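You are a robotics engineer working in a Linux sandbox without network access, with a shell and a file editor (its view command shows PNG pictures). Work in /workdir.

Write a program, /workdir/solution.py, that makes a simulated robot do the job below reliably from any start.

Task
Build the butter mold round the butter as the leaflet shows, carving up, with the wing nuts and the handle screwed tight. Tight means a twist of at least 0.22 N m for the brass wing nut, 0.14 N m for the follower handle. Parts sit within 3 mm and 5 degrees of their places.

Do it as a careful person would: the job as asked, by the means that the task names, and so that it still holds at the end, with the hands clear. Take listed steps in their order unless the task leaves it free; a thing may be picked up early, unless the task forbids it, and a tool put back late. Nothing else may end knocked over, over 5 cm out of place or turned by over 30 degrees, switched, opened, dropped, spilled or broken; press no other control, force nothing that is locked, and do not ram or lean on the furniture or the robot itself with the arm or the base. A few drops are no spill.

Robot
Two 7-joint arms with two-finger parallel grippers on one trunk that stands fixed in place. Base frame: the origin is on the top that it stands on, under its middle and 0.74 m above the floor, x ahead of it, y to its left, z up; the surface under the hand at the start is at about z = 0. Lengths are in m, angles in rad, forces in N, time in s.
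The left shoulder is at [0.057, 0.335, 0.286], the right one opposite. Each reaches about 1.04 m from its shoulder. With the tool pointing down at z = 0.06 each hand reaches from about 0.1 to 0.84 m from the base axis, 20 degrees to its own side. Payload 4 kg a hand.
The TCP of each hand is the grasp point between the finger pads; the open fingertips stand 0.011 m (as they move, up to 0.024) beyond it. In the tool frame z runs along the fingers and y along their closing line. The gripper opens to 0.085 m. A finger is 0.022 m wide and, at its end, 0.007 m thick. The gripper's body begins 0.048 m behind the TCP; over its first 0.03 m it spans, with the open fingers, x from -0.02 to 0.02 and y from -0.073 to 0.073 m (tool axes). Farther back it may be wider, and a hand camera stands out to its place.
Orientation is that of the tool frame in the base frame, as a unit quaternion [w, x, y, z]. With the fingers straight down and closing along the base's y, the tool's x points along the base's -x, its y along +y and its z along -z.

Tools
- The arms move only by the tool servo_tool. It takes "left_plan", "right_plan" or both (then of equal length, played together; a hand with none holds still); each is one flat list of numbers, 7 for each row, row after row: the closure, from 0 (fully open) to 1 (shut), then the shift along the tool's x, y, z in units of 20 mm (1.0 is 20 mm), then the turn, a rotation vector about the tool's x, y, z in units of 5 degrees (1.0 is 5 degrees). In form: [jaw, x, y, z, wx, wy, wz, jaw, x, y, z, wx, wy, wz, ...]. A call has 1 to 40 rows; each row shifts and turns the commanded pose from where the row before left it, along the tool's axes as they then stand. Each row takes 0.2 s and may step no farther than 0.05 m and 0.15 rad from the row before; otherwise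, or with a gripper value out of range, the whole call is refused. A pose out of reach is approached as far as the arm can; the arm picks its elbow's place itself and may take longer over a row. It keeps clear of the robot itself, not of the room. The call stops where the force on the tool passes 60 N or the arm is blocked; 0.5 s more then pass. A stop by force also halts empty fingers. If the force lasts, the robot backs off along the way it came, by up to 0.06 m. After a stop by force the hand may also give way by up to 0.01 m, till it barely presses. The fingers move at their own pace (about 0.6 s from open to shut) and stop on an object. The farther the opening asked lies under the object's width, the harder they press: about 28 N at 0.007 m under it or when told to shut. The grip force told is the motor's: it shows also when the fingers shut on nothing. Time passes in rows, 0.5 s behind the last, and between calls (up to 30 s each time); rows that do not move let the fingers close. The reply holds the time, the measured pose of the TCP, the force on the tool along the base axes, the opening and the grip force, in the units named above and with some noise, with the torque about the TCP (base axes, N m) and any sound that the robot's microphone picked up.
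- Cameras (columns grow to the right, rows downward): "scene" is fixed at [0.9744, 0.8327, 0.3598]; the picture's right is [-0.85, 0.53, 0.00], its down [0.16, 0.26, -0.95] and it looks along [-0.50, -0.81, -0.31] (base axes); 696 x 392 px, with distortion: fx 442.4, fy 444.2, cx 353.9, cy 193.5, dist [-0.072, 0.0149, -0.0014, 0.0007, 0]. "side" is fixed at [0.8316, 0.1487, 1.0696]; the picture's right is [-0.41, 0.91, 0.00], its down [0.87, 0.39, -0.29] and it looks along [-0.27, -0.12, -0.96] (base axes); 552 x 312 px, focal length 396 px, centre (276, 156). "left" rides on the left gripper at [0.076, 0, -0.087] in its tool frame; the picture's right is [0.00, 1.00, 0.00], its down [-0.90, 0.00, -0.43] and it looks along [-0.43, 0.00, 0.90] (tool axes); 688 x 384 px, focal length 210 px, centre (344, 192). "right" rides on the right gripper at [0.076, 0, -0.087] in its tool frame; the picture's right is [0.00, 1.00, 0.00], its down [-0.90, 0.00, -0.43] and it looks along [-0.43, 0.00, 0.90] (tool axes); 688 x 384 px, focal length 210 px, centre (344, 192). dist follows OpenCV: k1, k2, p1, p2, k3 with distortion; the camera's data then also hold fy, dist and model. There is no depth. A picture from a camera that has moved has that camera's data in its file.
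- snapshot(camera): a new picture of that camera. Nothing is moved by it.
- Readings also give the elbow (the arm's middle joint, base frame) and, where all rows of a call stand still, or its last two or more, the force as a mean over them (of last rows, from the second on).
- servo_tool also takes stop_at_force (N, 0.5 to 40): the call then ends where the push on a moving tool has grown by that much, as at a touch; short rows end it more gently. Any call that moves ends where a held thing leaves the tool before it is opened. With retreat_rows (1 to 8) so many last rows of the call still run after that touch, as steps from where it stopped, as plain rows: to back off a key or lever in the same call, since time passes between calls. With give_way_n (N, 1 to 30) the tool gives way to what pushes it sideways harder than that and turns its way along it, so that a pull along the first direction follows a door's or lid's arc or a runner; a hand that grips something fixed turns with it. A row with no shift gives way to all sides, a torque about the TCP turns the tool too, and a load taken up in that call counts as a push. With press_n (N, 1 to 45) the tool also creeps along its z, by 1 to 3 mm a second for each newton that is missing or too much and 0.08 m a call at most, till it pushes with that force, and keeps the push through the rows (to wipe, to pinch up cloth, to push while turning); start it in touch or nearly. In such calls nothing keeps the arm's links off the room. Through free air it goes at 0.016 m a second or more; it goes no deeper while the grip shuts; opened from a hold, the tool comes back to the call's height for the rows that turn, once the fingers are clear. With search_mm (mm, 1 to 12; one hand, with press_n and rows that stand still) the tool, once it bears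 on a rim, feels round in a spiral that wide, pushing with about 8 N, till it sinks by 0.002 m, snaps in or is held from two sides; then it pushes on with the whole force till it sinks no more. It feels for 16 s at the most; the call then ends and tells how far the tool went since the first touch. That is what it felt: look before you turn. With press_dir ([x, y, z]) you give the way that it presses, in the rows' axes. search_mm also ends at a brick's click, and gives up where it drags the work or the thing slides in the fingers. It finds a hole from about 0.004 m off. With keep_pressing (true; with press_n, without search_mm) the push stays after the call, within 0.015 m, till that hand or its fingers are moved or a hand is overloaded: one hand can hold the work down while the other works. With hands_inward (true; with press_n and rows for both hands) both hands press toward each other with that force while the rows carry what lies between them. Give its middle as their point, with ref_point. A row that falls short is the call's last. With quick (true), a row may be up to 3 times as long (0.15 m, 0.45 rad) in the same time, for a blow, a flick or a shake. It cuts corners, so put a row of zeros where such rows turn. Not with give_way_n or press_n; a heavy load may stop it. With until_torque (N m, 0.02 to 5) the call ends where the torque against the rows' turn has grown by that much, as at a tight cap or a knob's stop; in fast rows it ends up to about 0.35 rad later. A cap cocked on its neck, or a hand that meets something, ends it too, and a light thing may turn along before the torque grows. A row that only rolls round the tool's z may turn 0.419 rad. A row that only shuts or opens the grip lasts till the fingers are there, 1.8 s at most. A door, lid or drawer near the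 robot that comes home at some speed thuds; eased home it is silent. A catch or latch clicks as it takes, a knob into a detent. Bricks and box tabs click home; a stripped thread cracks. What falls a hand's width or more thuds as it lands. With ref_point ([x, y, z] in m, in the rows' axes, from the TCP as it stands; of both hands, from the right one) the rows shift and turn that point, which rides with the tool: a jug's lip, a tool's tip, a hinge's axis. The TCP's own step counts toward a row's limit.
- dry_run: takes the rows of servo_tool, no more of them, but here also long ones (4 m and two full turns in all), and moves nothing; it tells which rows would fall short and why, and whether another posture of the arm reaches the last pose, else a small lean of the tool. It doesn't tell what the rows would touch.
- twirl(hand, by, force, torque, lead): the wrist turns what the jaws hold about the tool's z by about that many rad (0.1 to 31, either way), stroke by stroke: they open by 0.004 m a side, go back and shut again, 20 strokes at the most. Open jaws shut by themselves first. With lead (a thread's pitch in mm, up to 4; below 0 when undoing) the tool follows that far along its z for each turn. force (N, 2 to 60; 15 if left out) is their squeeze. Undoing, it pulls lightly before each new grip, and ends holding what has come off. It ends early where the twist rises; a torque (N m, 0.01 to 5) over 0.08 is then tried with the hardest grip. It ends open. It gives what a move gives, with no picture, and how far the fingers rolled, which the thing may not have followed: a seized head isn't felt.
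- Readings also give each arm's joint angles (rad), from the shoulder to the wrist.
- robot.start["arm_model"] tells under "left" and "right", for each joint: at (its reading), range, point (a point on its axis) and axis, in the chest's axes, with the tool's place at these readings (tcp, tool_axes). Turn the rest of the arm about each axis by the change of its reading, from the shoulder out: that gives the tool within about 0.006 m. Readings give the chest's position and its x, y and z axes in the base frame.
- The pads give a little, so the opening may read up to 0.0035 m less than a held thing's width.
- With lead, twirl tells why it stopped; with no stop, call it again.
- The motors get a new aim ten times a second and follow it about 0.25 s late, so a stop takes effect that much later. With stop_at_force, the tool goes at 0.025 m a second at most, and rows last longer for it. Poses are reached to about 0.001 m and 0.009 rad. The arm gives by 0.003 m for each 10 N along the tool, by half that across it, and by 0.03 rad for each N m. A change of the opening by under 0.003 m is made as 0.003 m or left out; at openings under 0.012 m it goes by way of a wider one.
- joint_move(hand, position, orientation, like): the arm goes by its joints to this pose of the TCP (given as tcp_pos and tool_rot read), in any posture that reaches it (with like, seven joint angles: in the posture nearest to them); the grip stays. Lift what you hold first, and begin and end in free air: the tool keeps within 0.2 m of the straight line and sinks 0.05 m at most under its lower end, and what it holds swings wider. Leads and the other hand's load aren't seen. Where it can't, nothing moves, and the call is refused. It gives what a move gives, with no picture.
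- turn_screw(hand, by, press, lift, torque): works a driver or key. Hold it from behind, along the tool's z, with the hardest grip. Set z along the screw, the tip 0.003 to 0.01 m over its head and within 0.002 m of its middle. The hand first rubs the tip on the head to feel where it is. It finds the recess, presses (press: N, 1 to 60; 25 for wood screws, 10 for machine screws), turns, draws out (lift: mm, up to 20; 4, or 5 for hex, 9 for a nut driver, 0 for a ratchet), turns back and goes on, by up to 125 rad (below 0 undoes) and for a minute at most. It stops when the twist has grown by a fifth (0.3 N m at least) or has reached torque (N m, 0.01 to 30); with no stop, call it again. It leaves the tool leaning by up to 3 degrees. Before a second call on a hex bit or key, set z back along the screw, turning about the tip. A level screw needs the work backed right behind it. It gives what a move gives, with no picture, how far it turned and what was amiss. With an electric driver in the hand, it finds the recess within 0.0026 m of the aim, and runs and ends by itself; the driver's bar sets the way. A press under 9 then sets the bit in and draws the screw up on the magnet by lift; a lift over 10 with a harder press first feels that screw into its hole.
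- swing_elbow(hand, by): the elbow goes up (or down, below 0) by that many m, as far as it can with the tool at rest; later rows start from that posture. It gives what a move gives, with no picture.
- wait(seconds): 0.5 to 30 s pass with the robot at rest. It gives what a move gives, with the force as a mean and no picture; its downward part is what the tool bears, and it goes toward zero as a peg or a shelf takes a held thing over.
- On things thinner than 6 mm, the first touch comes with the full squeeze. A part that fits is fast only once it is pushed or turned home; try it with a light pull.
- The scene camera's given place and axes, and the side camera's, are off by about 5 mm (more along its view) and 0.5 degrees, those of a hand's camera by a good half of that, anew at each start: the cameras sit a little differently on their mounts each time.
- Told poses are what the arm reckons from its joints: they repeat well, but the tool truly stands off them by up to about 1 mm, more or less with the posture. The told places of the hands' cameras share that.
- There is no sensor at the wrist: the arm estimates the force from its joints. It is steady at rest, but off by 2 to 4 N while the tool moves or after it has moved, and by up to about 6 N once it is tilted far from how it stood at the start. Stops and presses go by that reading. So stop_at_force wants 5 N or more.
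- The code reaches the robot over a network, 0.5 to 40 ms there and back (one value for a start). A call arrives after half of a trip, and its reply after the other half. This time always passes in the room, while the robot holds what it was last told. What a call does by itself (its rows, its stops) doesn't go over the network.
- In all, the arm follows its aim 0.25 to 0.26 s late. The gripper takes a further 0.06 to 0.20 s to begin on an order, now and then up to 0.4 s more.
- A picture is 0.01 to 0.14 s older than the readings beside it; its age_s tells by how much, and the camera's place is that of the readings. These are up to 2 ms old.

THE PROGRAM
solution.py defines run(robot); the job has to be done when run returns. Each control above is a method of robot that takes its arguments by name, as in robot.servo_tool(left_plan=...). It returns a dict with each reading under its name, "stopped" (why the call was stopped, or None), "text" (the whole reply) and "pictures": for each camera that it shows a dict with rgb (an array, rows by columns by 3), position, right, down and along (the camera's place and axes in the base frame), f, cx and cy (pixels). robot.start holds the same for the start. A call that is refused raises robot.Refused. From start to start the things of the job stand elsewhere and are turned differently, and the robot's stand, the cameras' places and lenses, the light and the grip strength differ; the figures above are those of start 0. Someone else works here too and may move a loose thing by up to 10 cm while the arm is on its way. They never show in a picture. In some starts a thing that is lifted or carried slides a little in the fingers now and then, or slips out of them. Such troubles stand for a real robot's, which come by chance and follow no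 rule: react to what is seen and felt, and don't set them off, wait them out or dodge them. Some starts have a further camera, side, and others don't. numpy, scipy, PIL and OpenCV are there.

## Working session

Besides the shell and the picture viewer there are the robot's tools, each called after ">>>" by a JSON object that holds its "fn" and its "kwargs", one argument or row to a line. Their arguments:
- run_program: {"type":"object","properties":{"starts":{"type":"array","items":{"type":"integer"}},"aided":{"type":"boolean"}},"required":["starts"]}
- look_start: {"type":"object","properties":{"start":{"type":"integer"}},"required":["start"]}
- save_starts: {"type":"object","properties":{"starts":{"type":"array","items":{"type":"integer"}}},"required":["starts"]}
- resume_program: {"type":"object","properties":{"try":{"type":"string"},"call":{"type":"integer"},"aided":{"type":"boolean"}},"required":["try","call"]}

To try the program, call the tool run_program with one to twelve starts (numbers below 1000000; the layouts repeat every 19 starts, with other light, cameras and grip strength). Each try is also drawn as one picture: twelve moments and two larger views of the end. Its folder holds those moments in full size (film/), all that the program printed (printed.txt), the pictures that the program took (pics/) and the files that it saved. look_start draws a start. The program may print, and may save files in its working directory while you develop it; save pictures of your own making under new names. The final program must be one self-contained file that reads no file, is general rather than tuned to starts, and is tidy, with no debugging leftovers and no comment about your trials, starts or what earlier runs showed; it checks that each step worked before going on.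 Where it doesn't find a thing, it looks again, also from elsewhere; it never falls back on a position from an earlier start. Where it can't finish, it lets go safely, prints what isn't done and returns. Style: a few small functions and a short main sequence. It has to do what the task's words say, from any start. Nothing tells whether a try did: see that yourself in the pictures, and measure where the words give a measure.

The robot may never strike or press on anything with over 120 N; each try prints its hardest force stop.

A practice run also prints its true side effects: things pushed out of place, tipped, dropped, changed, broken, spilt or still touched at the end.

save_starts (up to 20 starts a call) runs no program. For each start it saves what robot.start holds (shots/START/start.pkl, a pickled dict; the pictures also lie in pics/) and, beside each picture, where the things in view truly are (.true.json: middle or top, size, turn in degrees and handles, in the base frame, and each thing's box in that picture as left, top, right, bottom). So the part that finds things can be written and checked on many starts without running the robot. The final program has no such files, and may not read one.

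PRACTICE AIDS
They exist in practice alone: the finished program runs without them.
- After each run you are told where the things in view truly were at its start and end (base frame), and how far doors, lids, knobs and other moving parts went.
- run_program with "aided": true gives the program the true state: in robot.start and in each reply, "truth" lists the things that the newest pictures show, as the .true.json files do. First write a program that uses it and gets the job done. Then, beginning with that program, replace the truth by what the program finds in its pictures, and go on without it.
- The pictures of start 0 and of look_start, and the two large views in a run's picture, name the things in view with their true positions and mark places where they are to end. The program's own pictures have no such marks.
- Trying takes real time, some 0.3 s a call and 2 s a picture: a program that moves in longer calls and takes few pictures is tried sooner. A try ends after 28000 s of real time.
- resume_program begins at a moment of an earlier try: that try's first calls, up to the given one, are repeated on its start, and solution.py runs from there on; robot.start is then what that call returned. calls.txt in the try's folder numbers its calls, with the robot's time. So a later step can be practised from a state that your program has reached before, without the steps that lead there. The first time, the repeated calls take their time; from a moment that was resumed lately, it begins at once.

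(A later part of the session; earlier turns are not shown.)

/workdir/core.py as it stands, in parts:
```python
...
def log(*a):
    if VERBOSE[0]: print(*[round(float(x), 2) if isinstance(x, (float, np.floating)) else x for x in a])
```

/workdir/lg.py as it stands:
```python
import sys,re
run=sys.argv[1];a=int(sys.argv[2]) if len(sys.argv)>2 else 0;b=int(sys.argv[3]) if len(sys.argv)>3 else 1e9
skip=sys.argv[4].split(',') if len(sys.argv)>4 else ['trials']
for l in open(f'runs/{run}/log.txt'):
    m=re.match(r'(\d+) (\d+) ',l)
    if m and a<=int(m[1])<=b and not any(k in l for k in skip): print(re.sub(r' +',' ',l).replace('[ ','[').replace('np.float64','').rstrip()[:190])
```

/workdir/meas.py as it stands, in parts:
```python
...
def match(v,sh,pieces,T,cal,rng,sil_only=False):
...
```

>>> {"fn": "resume_program", "kwargs": {
  "try": "022_start10",
  "call": 324,
  "aided": true
}}

```text
start 10: the program ran to its end; ended at 1412 s after 592 calls; force stops 0; side effects: none; picture: runs/023_start10/film.png
truly, at the start (base frame, m): mold base middle [0.431, -0.039, 0.062], turned -152.0 degrees; carved plate middle [0.392, 0.174, 0.018], turned 90.0 degrees; butter block middle [0.58, -0.377, 0.03], turned -93.0 degrees; side board middle [0.379, -0.344, 0.046], turned 89.0 degrees; end board middle [0.493, -0.406, 0.039], turned 89.0 degrees; yoke middle [0.545, 0.243, 0.02], turned -3.0 degrees; side board middle [0.434, -0.345, 0.046], turned 89.0 degrees; end board middle [0.495, -0.286, 0.039], turned 89.0 degrees; yoke middle [0.513, 0.381, 0.018], turned -179.0 degrees; follower board middle [0.487, 0.174, 0.025], turned 90.0 degrees; brass wing nut middle [0.587, 0.144, 0.014], turned 90.0 degrees; brass wing nut middle [0.441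, 0.28, 0.012], turned 153.0 degrees; follower handle middle [0.404, 0.394, 0.015], turned 170.0 degrees; enamel tray middle [0.492, 0.229, 0.008], turned 90.0 degrees; butter mold leaflet middle [0.182, -0.065, 0.133], turned 90.0 degrees; enamel tray middle [0.489, -0.346, 0.01], turned 89.0 degrees
truly, at the end (base frame, m): mold base middle [0.435, -0.039, 0.062], turned -152.0 degrees; carved plate middle [0.434, -0.039, 0.036], turned -153.0 degrees; butter block middle [0.435, -0.039, 0.068], turned 28.0 degrees; side board middle [0.419, -0.008, 0.058], turned -152.0 degrees; end board middle [0.375, -0.069, 0.065], turned 116.0 degrees; yoke middle [0.509, -0.001, 0.1], turned 28.0 degrees; side board middle [0.451, -0.07, 0.058], turned 28.0 degrees; end board middle [0.495, -0.009, 0.065], turned 116.0 degrees; yoke middle [0.363, -0.077, 0.1], turned -152.0 degrees; follower board middle [0.434, -0.04, 0.107], turned 26.0 degrees; brass wing nut middle [0.509, 0.0, 0.126], turned -159.0 degrees; brass wing nut middle [0.362, -0.077, 0.126], turned 4.0 degrees; follower handle middle [0.434, -0.04, 0.137], turned -96.0 degrees; enamel tray middle [0.489, -0.346, 0.01], turned 89.0 degrees; enamel tray middle [0.492, 0.229, 0.008], turned 90.0 degrees; yellow t-shirt middle [0.163, -0.537, 0.034], its own corners (two of the hem, then the upper outer ends) [[0.163, -0.467, 0.002], [0.163, -0.524, 0.001], [0.069, -0.565, 0.001], [0.245, -0.477, 0.005]], the middle of its top edge [0.158, -0.628, 0.002], 21% lying open
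[]
```

```bash
cd /workdir; python lg.py 023_start10 324 1000 found,trials,mold,"  at",spots | grep -v '^ *\[' | cut -c1-130; cat > at.py <<'E'
import sys,re
rows=[]
for l in open(f'runs/{sys.argv[1]}/log.txt'):
    m=re.match(r'\d+ \d+ +at (\S+) (\S+) (\S+) (\S+)',l)
    if m: rows.append(tuple(map(float,m.groups())))
    elif rows and 'STEP' in l or rows and 'SETBACK' in l:
        free=[r[1] for r in rows[:-20]]
        print(len(rows),'steps, bias %.2f'%(sum(free)/max(1,len(free))),' '.join('%d:%.2f/%.2f'%r[:3] for r in rows[-int(sys.argv[2]) if len(sys.argv)>2 else -14:]));rows=[]
E
python at.py 023_start10 18
```

```text
324 0 STEP 9
330 600 best 2 4 0
333 607 pick wing nut [587.29 145.31 3.81 0.01 0. 88.73] [1.05 -0.37 -0.02 -0. -0. -0.71] 0.75
335 610 pick gap 0.0 [-0.09 0.19 -0. -0.23 0.09 0.19]
336 612 width 4.1 19.1
340 619 held [0.05 -0. 0.04 -0. 0. -0. ] 0.01 4.1
343 625 lowered 5.73 2.53 [-0.9 2.1 4.1]
494 816 sits wing nut [0.43 0.62 0.01 0. 0. 0.41] 0.79
494 816 STEP 10
503 835 best 3 3.5 0
503 835 best 40 2.6 26
503 835 set down at 0.0 [580. 140. 6.46 20. 0. 0. ] [580. 151.62 22.54 90. 60. -0. ] (array([380.53, 598.75, 340.8 ]), (86.3838099
506 841 pick wing nut [434.68 272.72 12.18 7.47 110.46 99.26] [-1.03 -0.43 -0.11 -0.6 0.62 0.34] 0.66
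508 845 pick gap -2.2 [0.41 0.23 2.16 0.02 -0.1 -0.12]
510 848 width 34.7 20.8
514 859 down gap 1.5 [-0.6 1.34 -0.78 1.5 -0.36 0.76 2.11] [0.39 0.56 0.39]
523 873 best 2 4.0 0
526 877 pick wing nut [580.2 139.36 3.81 -0.01 -0. 162.6 ] [0. -0.15 -0.01 -0. -0. -0.4 ] 0.71
528 881 pick gap -0.4 [0.04 0.46 0.4 0.01 0.11 0.09]
529 882 width 4.1 18.4
533 888 held [-0.14 -0. -0.11 -0. -0.01 -0. ] 0.02 4.1
537 895 lowered 4.83 1.63 [-0.4 2. 1.3]
672 1065 sits wing nut [0.61 -0.23 0. -0. 0. 0.02] 0.68
672 1065 STEP 11
678 1078 best 4 6.18 0
681 1085 pick follower [487.28 176.43 11.04 -0.58 0.41 90.19] [1.46 -0.01 -0.79 -0.1 0.63 -0.04] 0.87
683 1089 pick gap -0.02 [0.73 0.43 0.03 0.3 -0.06 0.19]
684 1091 width 56.1 21.5
688 1096 held [-0.42 0.04 -0.5 0. -0. 0.01] 0.75 56.1
691 1102 held [-0.14 0.02 0.05 0. -0.04 0. ] 0.73 56.1
693 1107 lowered -1.33 0.67 [-0.3 0.9 1.8]
697 1111 sits follower [-1.86 -0.19 -0.33 0.03 0.12 0.15] 0.95
697 1111 STEP 12
706 1131 best 8 -2.16 6
706 1131 best 22 -3.11 8
706 1131 best 60 4.0 0
706 1131 set down at 0.0 [560. 260. 16.88 39.62 95.66 104.61] [573.39 281.88 35.47 135. 0. -5.12] (array([349.81, 273.3 , 582.14])
709 1139 pick handle [378.17 399.2 14.13 66.87 54.72 64.58] [-0.11 1.23 0.52 -4.11 -2.13 3.33] 0.94
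711 1142 pick gap -0.78 [-0.13 0.06 0.78 -0.07 0.14 -0.14]
712 1143 width 53.7 21.2
716 1150 down gap 3.72 [0.24 0.78 0.18 1.66 -0.1 0.65 0.75] [0.35 0.26 0.58]
728 1168 best 8 4.0 0
728 1168 best 40 3.47 28
728 1168 set down at 0.01 [600. 140. 3.82 0. 0. 0. ] [600. 152.5 49.58 90. 55. -0. ] (array([388.45, 574.08, 387.1 ]), (84.0238869
731 1174 pick handle [556.39 261.89 16.4 37.41 96.39 107.53] [0.18 -0.19 -0.97 -0.68 -0.89 1.28] 0.89
733 1178 pick gap -0.53 [0.23 0.01 0.48 0.02 -0.17 0.23]
734 1179 width 32.0 21.0
738 1190 down gap -1.02 [-0.46 1.18 -0.58 1.46 -0.56 0.84 2.17] [0.4 0.51 0.45]
747 1204 best 12 4.0 0
750 1212 pick handle [599.72 140.35 3.81 0. -0. 54.9 ] [0.56 0.29 -0.01 -0. 0. 0.15] 0.89
752 1216 pick gap -0.27 [-0.12 -0.26 0.27 0. -0.25 -0.12]
753 1217 width 31.6 21.4
757 1226 held [-0.21 0.04 -0.18 -0. 0.02 0. ] 0.92 31.6
761 1233 lowered 6.76 1.56 [-0.8 2.8 4.7]
915 1405 sits handle [-0.03 -0.17 -0. 0. -0. 0. ] 0.76
915 1405 STEP 13
122 steps, bias -0.11 2193:0.31/0.27 2194:0.11/0.27 2195:0.14/0.27 2197:0.12/0.28 2198:0.10/0.28 2199:0.04/0.28 2200:0.05/0.28 2202:0.10/0.29 2203:0.11/0.29 2204:0.10/0.29 2206:0.12/0.29 2207:0.27/0.30 2208:0.22/0.32 2209:0.28/0.33 2211:0.35/0.34 2212:0.29/0.35 2213:0.22/0.36 2215:0.21/0.37
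106 steps, bias -0.09 1945:-0.17/0.00 1968:-0.11/0.00 1990:-0.08/0.01 2013:-0.01/0.08 2035:-0.16/0.00 2058:-0.06/0.02 2081:-0.05/0.04 2103:-0.03/0.06 2126:-0.09/0.00 2148:0.05/0.14 2162:-0.08/0.01 2185:0.00/0.09 2207:0.34/0.31 2208:0.34/0.35 2210:0.18/0.33 2211:0.29/0.35 2212:0.25/0.35 2214:0.25/0.36
139 steps, bias -0.12 1066:0.07/0.17 1067:0.06/0.17 1068:-0.05/0.16 1068:0.01/0.16 1069:0.10/0.17 1069:-0.01/0.17 1070:0.06/0.17 1071:0.08/0.18 1071:0.12/0.19 1072:0.04/0.19 1072:-0.05/0.19 1073:0.04/0.19 1074:0.13/0.21 1074:0.18/0.22 1075:-0.05/0.22 1076:0.14/0.23 1076:-0.01/0.23 1077:-0.13/0.22
```

View /workdir/runs/023_start10/film.png

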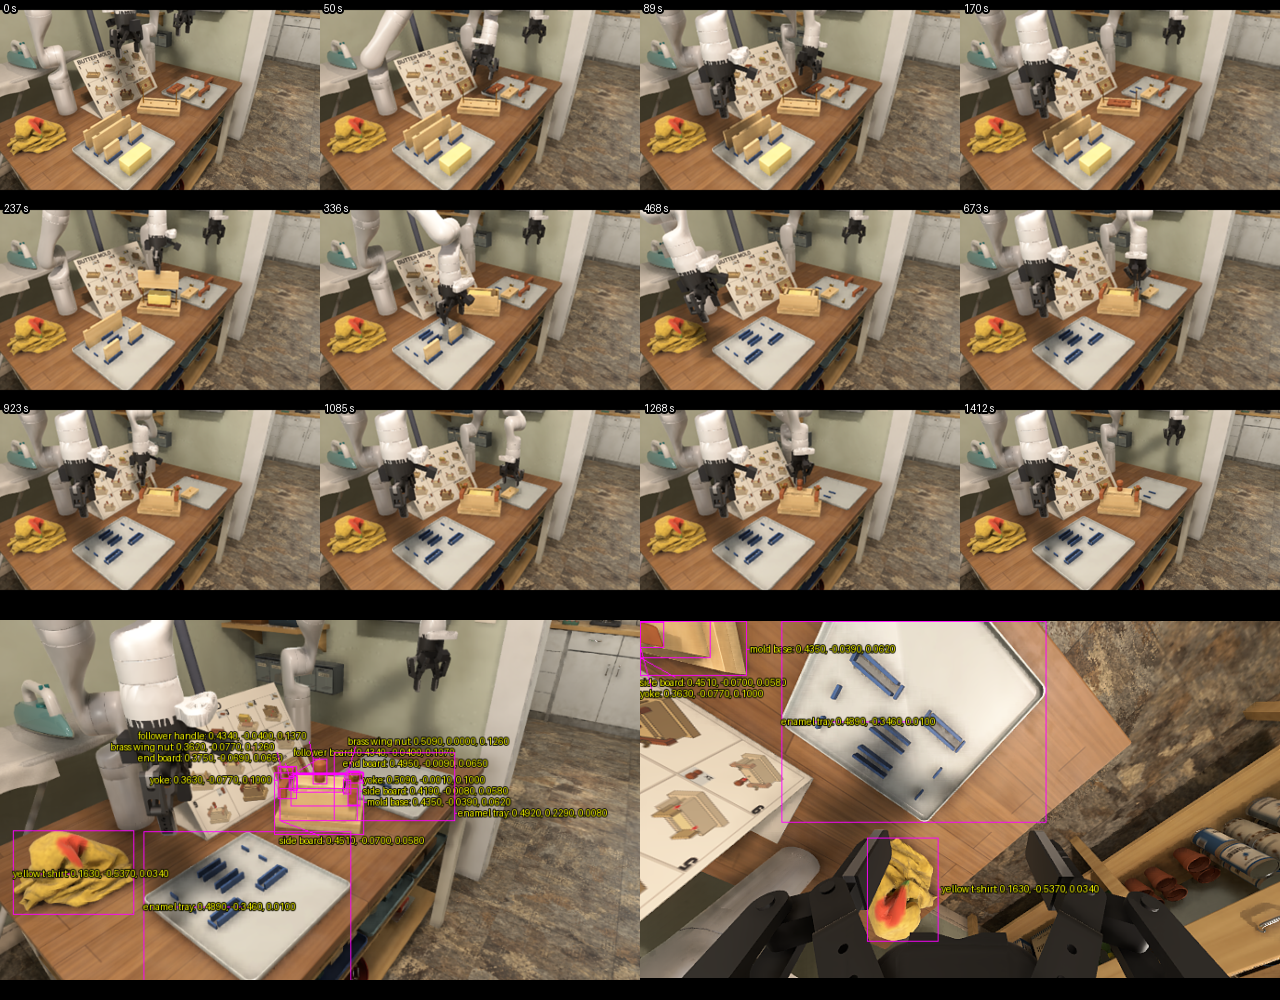

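```bash
cd /workdir && wc -l src/*.py && cat src/e_steps.py
```

```text
  170 src/a_geometry.py
  388 src/b_vision.py
  173 src/c_arm.py
  163 src/d_bench.py
  427 src/e_steps.py
 1321 total
# ---------------------------------------------------------------- picking up

LYING = frame(roll=90)


class Grip:
    """A way to hold a part: the width between the pads, the fingertips' pose in the part's frame,
    and whether they have to feel for the floor first."""

    def __init__(self, width, tips, off_floor=False):
        self.width, self.open, self.off_floor = width, min(width + 12, 85), off_floor
        self.pose = tips @ frame(z=-finger_reach(width))


@functools.cache
def grips(kind):
    """The ways to hold an upright part from above, the better ones first."""
    width, tip_height, yaw, offsets = {
        "plate": (56, 3, 0, (25, -25, 35, -35)),
        "butter": (52, 30, 0, (0, 12, -12, 24, -24)),
        "side board": (12, 73, 0, (0,)),
        "end board": (65, 58, 90, (0,)),
        "yoke": (18, 19, 0, (0,)),
        "wing nut": (4.2, 11, 0, (0,)),
        "follower": (56, 8, 0, (0,)),
        "handle": (32, 31, 0, (0,)),
    }[kind]
    turns = range(0, 360, 30) if kind == "handle" else (0, 180)
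    return [Grip(width, tool_at(x, 0, tip_height, yaw + turn)) for x in offsets for turn in turns]


def ease(bench, arm, thing, pose, grip):
    """How much room the hand has round a part at a pose, less the arm's strain and the grip's failures."""
    tool = raised(pose @ grip.pose, 5 * grip.off_floor)
    room = min(bench.clearance(hand_shape(round(opening)), tool, thing) for opening in (grip.width, grip.open))
    return min(room, 4) - 4 * arm.strain(tool) - 2 * bench.failed_grips.count(grip)


def best(options, merit):
    """The option with the most merit; of equal ones the first."""
    merits = np.array([merit(option) for option in options])
    log("best", len(merits), merits.max(), np.argmax(merits - .01 * np.arange(len(merits))))
    return options[np.argmax(merits - .01 * np.arange(len(merits)))]


def grasp_frame(thing):
    """The part's pose; one that lies is taken as rolled till its x is level, as the pads will roll it."""
    if thing.upright:
        return thing.pose
    axis = thing.pose[:3, 2]
    rise = np.degrees(np.arcsin(axis[2])) if thing.kind == "handle" else 0
    return frame(*thing.pose[:3, 3], heading(axis) + 90, roll=90 - rise)


def pick(bench, arm, thing, grip):
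    """Looks at the part once more from just above, takes it and lifts it."""
    arm.set_opening(max(grip.open, 50))
    view = bench.look_from(arm, raised(grasp_frame(thing) @ grip.pose, 45))
    was = thing.pose
    score = refit([thing], [view], bench.things, freedom(thing) * (.1, .1, .1, 1, 1, .15), frame(*thing.middle))
    log("pick", thing.kind, to_twist(thing.pose), to_twist(inv(was) @ thing.pose), score)
    if score < .35:
        raise Trouble(f"the {thing.kind} is not where it was")
    tool = grasp_frame(thing) @ grip.pose
    arm.set_opening(grip.open)
    arm.move(raised(tool, arm.aim[2, 3] - tool[2, 3]))
    gap = arm.feel_to(raised(tool, 20), raised(tool, -7 * grip.off_floor)) - 7 * grip.off_floor
    log("pick gap", gap, to_twist(inv(tool) @ arm.tool))
    bench.failed_grips.append(grip)
    if gap > 3 + 2.5 * grip.off_floor:
        raise Trouble(f"the fingers met something at the {thing.kind}")
    if grip.off_floor:
        tool = arm.tool
        arm.move(raised(tool, 1.5))
    arm.work_fingers(grip.width - (2.8 if thing.kind == "butter" else 8))
    off = to_twist(inv(arm.tool) @ tool) * (1, 0, not grip.off_floor, 0, 1, 0)
    arm.held, arm.grip, arm.in_hand, arm.origin = thing, grip, from_twist(off) @ inv(grip.pose), thing.pose
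    log("width", arm.opening, arm.read("finger_force"))
    if not arm.gripping:
        arm.held = None
        raise Trouble(f"the fingers did not close on the {thing.kind}")
    bench.failed_grips.pop()
    arm.move(raised(arm.aim, 40))


def refit_held(bench, arm, view):
    """Measures how the part sits in the fingers, where it may have slid or tipped."""
    slides = [frame(x, 0, z, pitch=pitch) for x, z, pitch in [(4, 0, 0), (-4, 0, 0), (0, 6, 0), (0, 0, 6), (0, 0, -6)]]
    axes = view.tool @ frame(z=finger_reach(arm.opening) - 5)
    was = arm.in_hand
    score = refit([arm.held], [view], bench.things, (1, .15, 1, .05, .5, .1), axes, slides, .15)
    arm.in_hand = inv(view.tool) @ arm.held.pose
    log("held", to_twist(inv(axes) @ view.tool @ arm.in_hand @ inv(was) @ inv(view.tool) @ axes), score, arm.opening)


def let_go(arm, opening):
    """Opens the fingers and draws them back along themselves and up."""
    arm.work_fingers(opening)
    if arm.held:
        arm.held.pose, arm.held = arm.tool @ arm.in_hand, None
    back = arm.aim @ frame(z=-25)
    arm.move(back, raised(back, 35))


# ---------------------------------------------------------------- standing up a part that lies

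def lying_tips(along, depth, yaw, tilt=0):
    return inv(LYING) @ tool_at(0, -along, 0, yaw, tilt) @ frame(z=depth)


@functools.cache
def raising_grips(kind):
    """Grips from which the hand, by tilting back, can stand the part up; each with the lean left at setting down."""
    if kind == "wing nut":
        return [(Grip(36, inv(LYING) @ tool_at(0, -along, -8, 90, tilt) @ frame(x=-11), off_floor=True), 30 - tilt)
                for tilt, along in [(10, 18), (10, 22), (7, 25)]]
    return [(Grip(32, lying_tips(37, depth, 90, tilt)), lean)
            for depth in (8, 5) for tilt, lean in [(35, 0), (28, 2), (20, 5), (12, 8)]]


@functools.cache
def shifting_grips(kind):
    """Grips from straight above on a part that lies: across it, or from end to end."""
    across, lengthwise = {
        "wing nut": ([(36, along, 8) for along in (14, 21, 8, 24)], [(19, 9.5, 5)]),
        "handle": ([(32, 37, 7), (32, 46, 7), (32, 37, 4), (26, 6, 6), (26, -2, 6)], [(53, 26.5, 7), (53, 26.5, 4)]),
    }[kind]
    ways = [*itertools.product(lengthwise, (0, 180), (0, 6, -6)), *itertools.product(across, (90, 270), (0,))]
    return [Grip(width, lying_tips(along, depth, yaw) @ frame(x), off_floor=depth == 8) for (width, along, depth), yaw, x in ways]


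def bare_spots(bench, arm):
    """The barest places where the arm can set things down with its fingers slanted, each with its clutter."""
    view = bench.look_from(arm, tool_at(540, 170 * arm.sign, 190, 180, -10))
    places = [np.array([x, y * arm.sign, 0.]) for x in range(520, 661, 20) for y in range(260, 79, -20)]
    spots = [(clutter(view, place + (0, 0, 2)), frame(*place[:2], bench.floor(place))) for place in places]
    log("spots", np.array([c for c, _ in spots]).reshape(8, -1))
    return sorted(spots, key=lambda spot: round(spot[0], 1))[:20]


def set_right(bench, thing):
    """Stands up a part that lies; where the hand has no room for that, lays it on a bare spot first."""
    if thing.kind not in ("wing nut", "handle"):
        raise Trouble(f"the {thing.kind} has fallen over")
    arm, lying = bench.arm_for(thing), grasp_frame(thing)
    spots = bare_spots(bench, arm)
    grip, lean = best(raising_grips(thing.kind), lambda way: ease(bench, arm, thing, lying, way[0]) - way[1] / 40)
    attitudes = [frame(yaw=90 - turn * arm.sign, roll=lean) for turn in (90, 70)]
    if ease(bench, arm, thing, lying, grip) < 1:
        grip = best(shifting_grips(thing.kind), lambda grip: ease(bench, arm, thing, lying, grip))
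        attitudes = [frame(yaw=turn * arm.sign - heading(lying[:, 2])) @ frame(*-lying[:3, 3]) @ lying for turn in (45, 15, 75)]
    attitudes = [raised(attitude, -apply(attitude, thing.shape.points)[:, 2].min()) for attitude in attitudes]
    _, place = best([(mess, spot @ attitude) for mess, spot in spots for attitude in attitudes],
                    lambda way: ease(bench, arm, thing, raised(way[1], 5), grip) - 8 * way[0])
    log("set down at", _, to_twist(place), tool_numbers(place @ grip.pose), arm.posture(place @ grip.pose))
    pick(bench, arm, thing, grip)
    set_down(bench, arm, place)


def set_down(bench, arm, place):
    """The hand travels with its fingers down and slants only over the place."""
    down = place @ inv(arm.in_hand)
    x, y, z, yaw = tool_numbers(down)[:4]
    arm.travel(tool_at(x, y, z + 70, yaw), bench.headroom)
    arm.move(raised(down, 70), raised(down, 20))
    gap = arm.feel_to(raised(down, -5))
    log("down gap", gap - 5, arm.read("joint angles"), arm.read("elbow"))
    let_go(arm, arm.grip.open + 2)
    arm.move(tool_at(*raised(arm.aim, 30)[:3, 3], yaw))


def fetch(bench, kind):
    """A loose part of that kind, seen standing upright."""
    for _ in range(5):
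        thing = bench.find(kind)
        if thing.upright:
            return thing
        set_right(bench, thing)
    raise Trouble(f"the {kind} does not stay upright")


# ---------------------------------------------------------------- screwing

Thread = collections.namedtuple("Thread", "lead torque stiffness push")


def twist_so_far(readings, stiffness):
    """The twist that best explains noisy (angle, torque) readings: none up to some angle, then rising steadily."""
    angles, torques = np.transpose(readings)
    ramps = stiffness * np.maximum(angles - angles[-1] + np.arange(100)[:, None], 0)
    return ramps[(torques - ramps).var(1).argmin(), -1]


def screw_tight(arm, thread):
    """Turns by steps that shrink as the twist rises, with a new hold each half turn; false if it does not come tight.

    The torque reads true only just after a turn and is off anew each time, so small steps take a run-up and
    several readings have to agree. The push keeps the mold from turning along.
    """
    start, angle, twists, readings = arm.aim, 0, [0], [(-99, 0)] * 3

    def turned_to(angle, back, push=0.):
        return start @ frame(z=push + thread.lead * angle / 360, yaw=angle - back)

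    for back in range(0, 3600, 180):
        arm.work_fingers(0)
        if not arm.gripping:
            raise Trouble(f"the {arm.held.kind} came off its stud")
        while angle - back < (240 if twists[-1] > .12 else 170):
            step = np.clip(.7 * thread.torque - twists[-1], .008, .14) / thread.stiffness
            push = thread.push if twists[-1] > .1 else 2
            run_up = [angle, angle + step - 8] if step < 8 else [angle]
            angle += step
            arm.play([turned_to(a, back, push) for a in (*run_up, angle)])
            readings.append((angle, arm.read("torque")[2]))
            twists.append(twist_so_far(readings, thread.stiffness))
            log("   at", angle, readings[-1][1], twists[-1], arm.opening, arm.read("force"), to_twist(inv(turned_to(angle, back)) @ arm.tool))
            if min(twists[-5:]) > thread.torque:
                return True
        arm.set_opening(50)
        arm.play([turned_to(angle, back + more) for more in (0, *np.linspace(0, 180, 9))])
        arm.aim = raised(arm.aim, .7 * (arm.tool[2, 3] - arm.aim[2, 3]))
    return False


# ---------------------------------------------------------------- adding a part to the mold

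class Step(typing.NamedTuple):
    """A part's seat on its holder, and heights above that: where the part enters, is surely in, and is lowered to."""
    kind: str
    seat: np.ndarray
    entry: float
    inside: float = 3
    stop: float = -2
    thread: Thread = None
    holder: str = "base"


NUT_THREAD = Thread(lead=1, torque=.32, stiffness=.0062, push=4)
HANDLE_THREAD = Thread(lead=2, torque=.22, stiffness=.013, push=2)
LEAFLET = [
    Step("plate", frame(z=30), 7),
    Step("butter", frame(z=42), 6),
    Step("side board", frame(0, -35, 16), 14, 11.3, 8.5),
    Step("side board", frame(0, 35, 16, 180), 14, 11.3, 8.5),
    Step("end board", frame(66.7, 0, 30, 90), 70, 18, 14),
    Step("end board", frame(-66.7, 0, 30, 90), 70, 18, 14),
    Step("yoke", frame(STUD_X, 0, 84, 90), 24),
    Step("yoke", frame(-STUD_X, 0, 84, 90), 24),
    Step("wing nut", frame(STUD_X, 0, 116), 8, 6.9, 3.2, NUT_THREAD),
    Step("wing nut", frame(-STUD_X, 0, 116), 8, 6.9, 3.2, NUT_THREAD),
    Step("follower", frame(z=94), 6),
    Step("handle", frame(z=16), 10, 8.9, 5.2, HANDLE_THREAD, "follower"),
]


def seat_of(bench, step):
    return bench.built(step.holder)[0].pose @ step.seat


def plan(bench, arm, thing, step):
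    """The grip, and the step with its seat turned, that suit the hand at both ends."""
    seat = seat_of(bench, step)
    if step.thread:
        grip = best(grips(thing.kind), lambda grip: ease(bench, arm, thing, thing.pose, grip))
        turn = arm.posture(seat @ grip.pose)[3] + 110
    else:
        turns = (0,) if thing.kind == "side board" else (0, 180)
        grip, turn = best(list(itertools.product(grips(thing.kind), turns)),
                          lambda way: ease(bench, arm, thing, thing.pose, way[0])
                          + ease(bench, arm, thing, seat @ frame(z=max(0, step.stop), yaw=way[1]), way[0]))
    return grip, step._replace(seat=step.seat @ frame(yaw=turn))


def measure(bench, arm):
    """Measures the held part and the mold in one picture; false if the mold is not there."""
    view = arm.look()
    refit_held(bench, arm, view)
    return bench.mold_agrees([view])


def hover(bench, arm, step):
    """Brings the held part to just over its seat."""
    for _ in range(3):
        over = raised(seat_of(bench, step), step.entry + 12) @ inv(arm.in_hand)
        height = max(0, bench.headroom + arm.lowest(over) - over[2, 3])
        arm.travel(raised(over, height), bench.headroom)
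        if not measure(bench, arm):
            bench.find_mold(arm)
            continue
        over = raised(seat_of(bench, step), step.entry + 12) @ inv(arm.in_hand)
        if height < 20 or arm.feel_to(raised(over, height), over) < 3 and measure(bench, arm):
            return
    raise Trouble(f"the way to the {step.kind}'s seat is not clear")


def lower(arm, seat, step):
    """Lowers the held part into a seat, feeling for the way in if it lands on an edge; false if it stays stuck."""
    tool = seat @ inv(arm.in_hand)
    bottom = (seat @ arm.grip.pose)[2, 3] + step.stop
    arm.settle(raised(tool, step.entry + 3), apply(seat, (0, 0, step.entry + 3)))
    for attempt in range(3):
        arm.feel_to(raised(arm.aim, min(0, bottom - arm.tool[2, 3])), force=TOUCH + 3 * attempt)
        height = arm.tool[2, 3] - max(tool[2, 3], bottom - step.stop)
        log("lowered", height, arm.tool[2, 3] - bottom, arm.read("force"))
        if not arm.gripping:
            raise Trouble(f"the {arm.held.kind} slipped out")
        if height < step.inside or attempt and step.thread:
            return True
        if height > step.entry - 1.5 and step.kind != "side board":  # Its fingers would follow it into the butter.
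            arm.play([arm.aim] * 2, press_n=8, search_mm=3)
            arm.aim = arm.tool
            log("searched", to_twist(inv(tool) @ arm.tool))
    return False


def sits(bench, thing, step, views):
    """Whether the pictures show the part within 3 mm and 5 degrees of its seat."""
    seat = seat_of(bench, step)
    if step.thread:
        seat = seat @ frame(yaw=heading(inv(seat) @ thing.pose[:, 0]))
    thing.pose = seat
    score = refit([thing], views, bench.things, (1, 1, .15, .1, .1, 1), seat, [frame(x) for x in (0, 3, -3)])
    off = to_twist(inv(seat) @ thing.pose)
    log("sits", thing.kind, off, score)
    return score > .3 and np.linalg.norm(off[:3]) < 3 and np.linalg.norm(off[3:5 if step.thread else 6]) < 5


def pressed_home(bench, arm, step, shove):
    """Presses on a board, and shoves it along itself by its top; true if that top is as low as it should be."""
    seat, opening = seat_of(bench, step), max(0, arm.grip.width - 35)
    x, y, _, yaw = tool_numbers(seat @ arm.grip.pose)[:4]
    top = tool_at(x, y, WALL_TOP + finger_reach(opening), yaw)
    arm.work_fingers(opening)
    gap = arm.feel_to(raised(top, 15), raised(top, -4)) - 4
    log("pressed", gap, shove)
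    if shove:
        arm.move(raised(arm.aim, -2.5), frame(*1.2 * shove * seat[:3, 0]) @ raised(arm.aim, -2.5))
    arm.move(raised(arm.aim, 10))
    let_go(arm, 50)
    return gap < 2.5


def seated(bench, arm, thing, step):
    """Checks a part that was just let go, looking again from round about if in doubt."""
    for again in (False, True):
        views = bench.circle(arm, thing.middle, 230, (-90, 0, 90)) if again else [arm.look()]
        if bench.mold_agrees(views) and sits(bench, thing, step, views):
            if thing.kind != "plate" or any(carving_shows(view, thing) for view in views):
                return True
    return False


def board_seated(bench, arm, thing, step):
    """A board slides the last of its way by itself, and an end board has play to either side."""
    off = 0
    for _ in range(4):
        if not pressed_home(bench, arm, step, -off):
            return False
        in_place = seated(bench, arm, thing, step)
        off = (inv(seat_of(bench, step)) @ thing.pose)[0, 3]
        if not 1.4 < abs(off) < 6 or step.kind == "side board":
            break
    return in_place


def add_part(bench, step):
    thing = fetch(bench, step.kind)
    arm = bench.arm_for(thing)
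    grip, step = plan(bench, arm, thing, step)
    pick(bench, arm, thing, grip)
    for _ in range(3):
        hover(bench, arm, step)
        if lower(arm, seat_of(bench, step), step):
            break
    else:
        raise Trouble(f"the {step.kind} does not go in")
    arm.origin = None
    tight = step.thread and screw_tight(arm, step.thread)
    if "board" in step.kind:
        arm.work_fingers(grip.width + 1.5)
    let_go(arm, 50 if step.thread else grip.open)
    in_place = (board_seated if "board" in step.kind else seated)(bench, arm, thing, step)
    if not (in_place or tight):
        raise Trouble(f"the {step.kind} is not in its seat")
    if step.thread and not (in_place and tight):
        bench.faults.append(f"the {step.kind} is not {'seen in its seat' if tight else 'tight'}")
    if step.kind in ("plate", "side board"):
        thing.pose = seat_of(bench, step)
    bench.loose.remove(thing)
    bench.mold.append(thing)


def free_hands(bench):
    """Puts back what a hand still holds, unless that is in its seat, and lifts the hands."""
    for arm in bench.arms:
        if arm.gripping and arm.origin is not None:
            arm.travel(raised(arm.origin, 30) @ inv(arm.in_hand), bench.headroom)
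            lower(arm, arm.origin, Step(arm.held.kind, arm.origin, 15))
        if arm.held or arm.aim[2, 3] < bench.headroom:
            let_go(arm, max(arm.opening, arm.grip.open if arm.grip else 0))


def do(bench, step):
    bench.failed_grips.clear()
    for _ in range(5):
        try:
            return add_part(bench, step)
        except Trouble as trouble:
            print(f"Setback: {trouble}.")
            log("SETBACK", trouble)
            free_hands(bench)
    raise Trouble(f"the {step.kind} could not be added")


def run(robot):
    bench, to_do = Bench(robot), list(LEAFLET)
    try:
        bench.set_up()
        while to_do:
            do(bench, to_do[0])
            to_do.pop(0)
    except Trouble as trouble:
        bench.faults.append(f"{trouble}; still to add: {', '.join(step.kind for step in to_do)}")
    for arm in bench.arms:
        bench.withdraw(arm)
    print("Not done: " + "; ".join(bench.faults) + "." if bench.faults else "The mold is built and screwed tight.")
```

```bash
cd /workdir && cat src/c_arm.py; cat mk.py; cat build.py; cat ed.py
```

```text
# ---------------------------------------------------------------- arms

DOWN = np.diag([-1., 1, -1, 1])
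UPPER_ARM, FOREARM, HAND = 421, 314, 309.5
TOUCH = 6


def tool_at(x, y, z, yaw=0., tilt=0.):
    """A tool pose with the fingers down and the camera toward the yaw's -x; a tilt above zero lowers the camera."""
    return frame(x, y, z, yaw, -tilt) @ DOWN


def tool_numbers(pose):
    return np.r_[pose[:3, 3], Rotation.from_matrix((pose @ DOWN)[:3, :3]).as_euler("ZYX", degrees=True)]


def raised(pose, height):
    return frame(z=height) @ pose


def camera_pose(picture):
    pose = frame(*picture["position"] * 1000)
    pose[:3, :3] = Rotation.from_matrix(np.transpose([picture[axis] for axis in ("right", "down", "along")])).as_matrix()
    return pose


@functools.cache
def hand_shape(opening):
    """The gripper with its camera and the wrist."""
    camera = apply(frame(76, 0, -87, pitch=-25.5), box(-22, 22, -22, 22, -26, 2))
    return Shape([*gripper_pieces(opening), camera, turned([(47, -105), (47, -300)]), box(0, 75, -45, 45, -190, -150)], spacing=4)


class Arm:
    """One arm with its gripper and camera."""

    def __init__(self, robot, side):
        self.robot, self.side, self.sign = robot, side, 1 if side == "left" else -1
        self.shoulder = np.array([57, 335 * self.sign, 286])
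        self.reading = robot.start
        self.aim, self.jaw = self.tool, 0.
        self.mount = self.told_mount = inv(self.tool) @ camera_pose(robot.start["pictures"][side])
        self.table_hue = None
        self.held = self.grip = self.in_hand = self.origin = None

    def call(self, control, **arguments):
        try:
            self.reading = getattr(self.robot, control)(**arguments)
        except self.robot.Refused as refusal:
            raise Trouble(f"a move was refused: {refusal}")

    def read(self, name):
        return np.array(self.reading[f"{self.side}_{name}"], float)

    @property
    def tool(self):
        pose = frame(*self.read("tcp_pos") * 1000)
        pose[:3, :3] = Rotation.from_quat(np.roll(self.read("tool_rot"), -1)).as_matrix()
        return pose

    @property
    def opening(self):
        return float(self.read("grip_width")) * 1000

    @property
    def gripping(self):
        """Whether the fingers press at about the held part's width."""
        return bool(self.held and self.read("finger_force") > 1.5 and abs(self.opening - self.grip.width) < min(5, .6 * self.grip.width))

    def outward(self, pose):
        """The direction from the shoulder to a pose."""
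        return heading(pose[:3, 3] - self.shoulder)

    def posture(self, pose):
        """The elbow's place and bend, the wrist's bend and the last joint's angle at a tool pose."""
        fingers = pose[:3, 2]
        span = pose[:3, 3] - HAND * fingers - self.shoulder
        across, length = unit(np.cross(span, fingers)), np.linalg.norm(span)
        cosine = min(1, (UPPER_ARM ** 2 + length ** 2 - FOREARM ** 2) / (2 * UPPER_ARM * length))
        upper = UPPER_ARM * (cosine * unit(span) + np.sqrt(1 - cosine ** 2) * np.cross(unit(span), across))
        roll = heading((-across @ pose[:3, 1], -across @ pose[:3, 0]))
        return self.shoulder + upper, angle_between(upper, span - upper), angle_between(span - upper, fingers), roll

    def strain(self, pose):
        """Zero for an easy posture; one where a joint nears its end or the elbow swings far out or in."""
        elbow, bend, wrist, roll = self.posture(pose)
        return sum(max(0, (value - easy) / (limit - easy)) ** 2 for value, easy, limit in [
            (elbow[1] * self.sign, 540, 640), (elbow[1] * self.sign, 130, 40), (bend, 120, 140), (bend, 35, 15),
            (wrist, 32, 17), (wrist, 100, 115), (abs(roll), 110, 170)])

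    def path(self, goals):
        """Poses a row apart through the goals, turning the way that the last joint allows."""
        poses, last, roll = [], self.aim, self.sign * np.degrees(self.read("joint angles")[6])
        for goal in goals:
            start = tool_numbers(last)
            change = tool_numbers(goal) - start
            change[3] = wrap(change[3])
            roll += wrap(self.outward(goal) - self.outward(last)) - change[3]
            if abs(roll) > 180 and abs(change[3]) > 15:
                change[3], roll = change[3] + roll - wrap(roll), wrap(roll)
            count = int(max(np.linalg.norm(change[:3]) / 40, np.linalg.norm(change[3:]) / 7.5)) + 1
            poses += [frame(*start + change * (i + 1) / count) @ DOWN for i in range(count)]
            last = goal
        return poses

    def rows(self, poses):
        steps = [to_twist(inv(a) @ b) / (20, 20, 20, 5, 5, 5) for a, b in zip([self.aim] + poses, poses)]
        return {f"{self.side}_plan": [float(number) for step in steps for number in (self.jaw, *step)]}

    def play(self, poses, **options):
        """Runs through the poses; false if the arm was stopped on the way."""
        for first in range(0, len(poses), 40):
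            part = poses[first:first + 40]
            self.call("servo_tool", **self.rows(part), **options)
            miss = to_twist(inv(part[-1]) @ self.tool)
            if self.reading["stopped"] or np.linalg.norm(miss[:3]) > 8 or np.linalg.norm(miss[3:]) > 3:
                self.aim = self.tool
                return False
            self.aim = part[-1]
        return True

    def move(self, *goals):
        if not self.play(self.path(goals)):
            raise Trouble(f"the {self.side} arm {self.reading['stopped'] or 'fell short'}")

    def feel_to(self, *goals, force=TOUCH):
        """Moves till it touches something; returns how far above the goal it ended."""
        self.play(self.path(goals), stop_at_force=force)
        return self.tool[2, 3] - goals[-1][2, 3]

    def set_opening(self, opening):
        """The fingers go to this opening with the next move."""
        self.jaw = float(np.clip(1 - opening / 85.3, 0, 1))

    def work_fingers(self, opening):
        self.set_opening(opening)
        self.play([self.aim] * 3)

    def lowest(self, pose):
        """How far the hand, and what it holds, hang below the TCP at a pose."""
        points = np.vstack(hand_shape(0).pieces + ([apply(self.in_hand, self.held.shape.points)] if self.held else []))
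        return -(points @ pose[2, :3]).min()

    def travel(self, goal, height):
        """Goes up, over and down, passing with everything above a height."""
        level = height + max(self.lowest(self.aim), self.lowest(goal))
        over = [raised(pose, max(0, level - pose[2, 3])) for pose in (self.aim, goal)]
        self.move(*over, goal)

    def settle(self, goal, point):
        """Comes down on a goal till the point, which rides with the tool, stands true: tiny steps stick."""
        aim = goal
        for _ in range(3):
            self.feel_to(raised(aim, 6), aim)
            miss = to_twist(inv(frame(*point)) @ self.tool @ inv(goal) @ frame(*point))
            if np.linalg.norm(miss[:2]) < .3 and abs(miss[5]) < .2:
                break
            aim = frame(*point) @ frame(*-miss[:2], yaw=-miss[5]) @ inv(frame(*point)) @ aim

    def look(self):
        self.call("wait", seconds=.5)
        picture = self.robot.snapshot(camera=self.side)["pictures"][self.side]
        tool = self.tool
        tool[:3, :3] = (camera_pose(picture) @ inv(self.told_mount))[:3, :3]
        self.aim = tool
        if self.held:
            self.held.pose = tool @ self.in_hand
        return View(picture, tool, self.opening, self)

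    def facing(self, point, distance, yaw, tilt):
        """The tool pose from which the camera looks straight at a point."""
        eye = tool_at(0, 0, 0, yaw, tilt) @ self.told_mount
        return tool_at(*(point - apply(eye, (0, 0, distance))), yaw, tilt)
"""mk.py [run step] [LAST=n] [extra.py]: dev build; with run+step embeds that state for resume_program."""
import sys,subprocess,base64,zlib,pickle
args=sys.argv[1:];extra=[a for a in args if a.endswith('.py')];sets=[a for a in args if '=' in a];pos=[a for a in args if a not in extra+sets]
subprocess.run([sys.executable,'build.py','dev.py']+extra)
with open('solution.py','a') as f:
    for s in sets: f.write('\n'+s+'\n')
    if pos:
        raw=open(f'runs/{pos[0]}/state{pos[1]}.pkl','rb').read()
        f.write('\nRESUME=%r\n'%base64.b64encode(zlib.compress(raw)));print('resume at call',pickle.loads(raw)[1]['n'])
import py_compile;py_compile.compile('solution.py',doraise=True)
import glob,sys,re
parts=sorted(glob.glob('src/[a-z]_*.py'))
s='\n\n'.join(open(p).read().rstrip()+'\n' for p in parts)
open('core.py','w').write(s+'\n\nVERBOSE=[False]\ndef log(*a):\n    if VERBOSE[0]: print(*[round(float(x), 2) if isinstance(x, (float, np.floating)) else x for x in a])\n')
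extras=sys.argv[1:]
if not extras: s=re.sub(r'(?m)^ *log\(.*\n','',s)
for extra in extras: s+='\n\n'+open(extra).read()
open('solution.py','w').write(s)
print(len(s.splitlines()),'lines')
E_='src/e_steps.py';D='src/d_bench.py';B='src/b_vision.py';C='src/c_arm.py';A='src/a_geometry.py'
def sub(f,a,b):
    s=open(f).read(); assert s.count(a)==1,(f,a,s.count(a)); open(f,'w').write(s.replace(a,b))
def between(f,a,b,new):
    s=open(f).read(); i=s.index(a); j=s.index(b,i); open(f,'w').write(s[:i]+new+s[j:])
```

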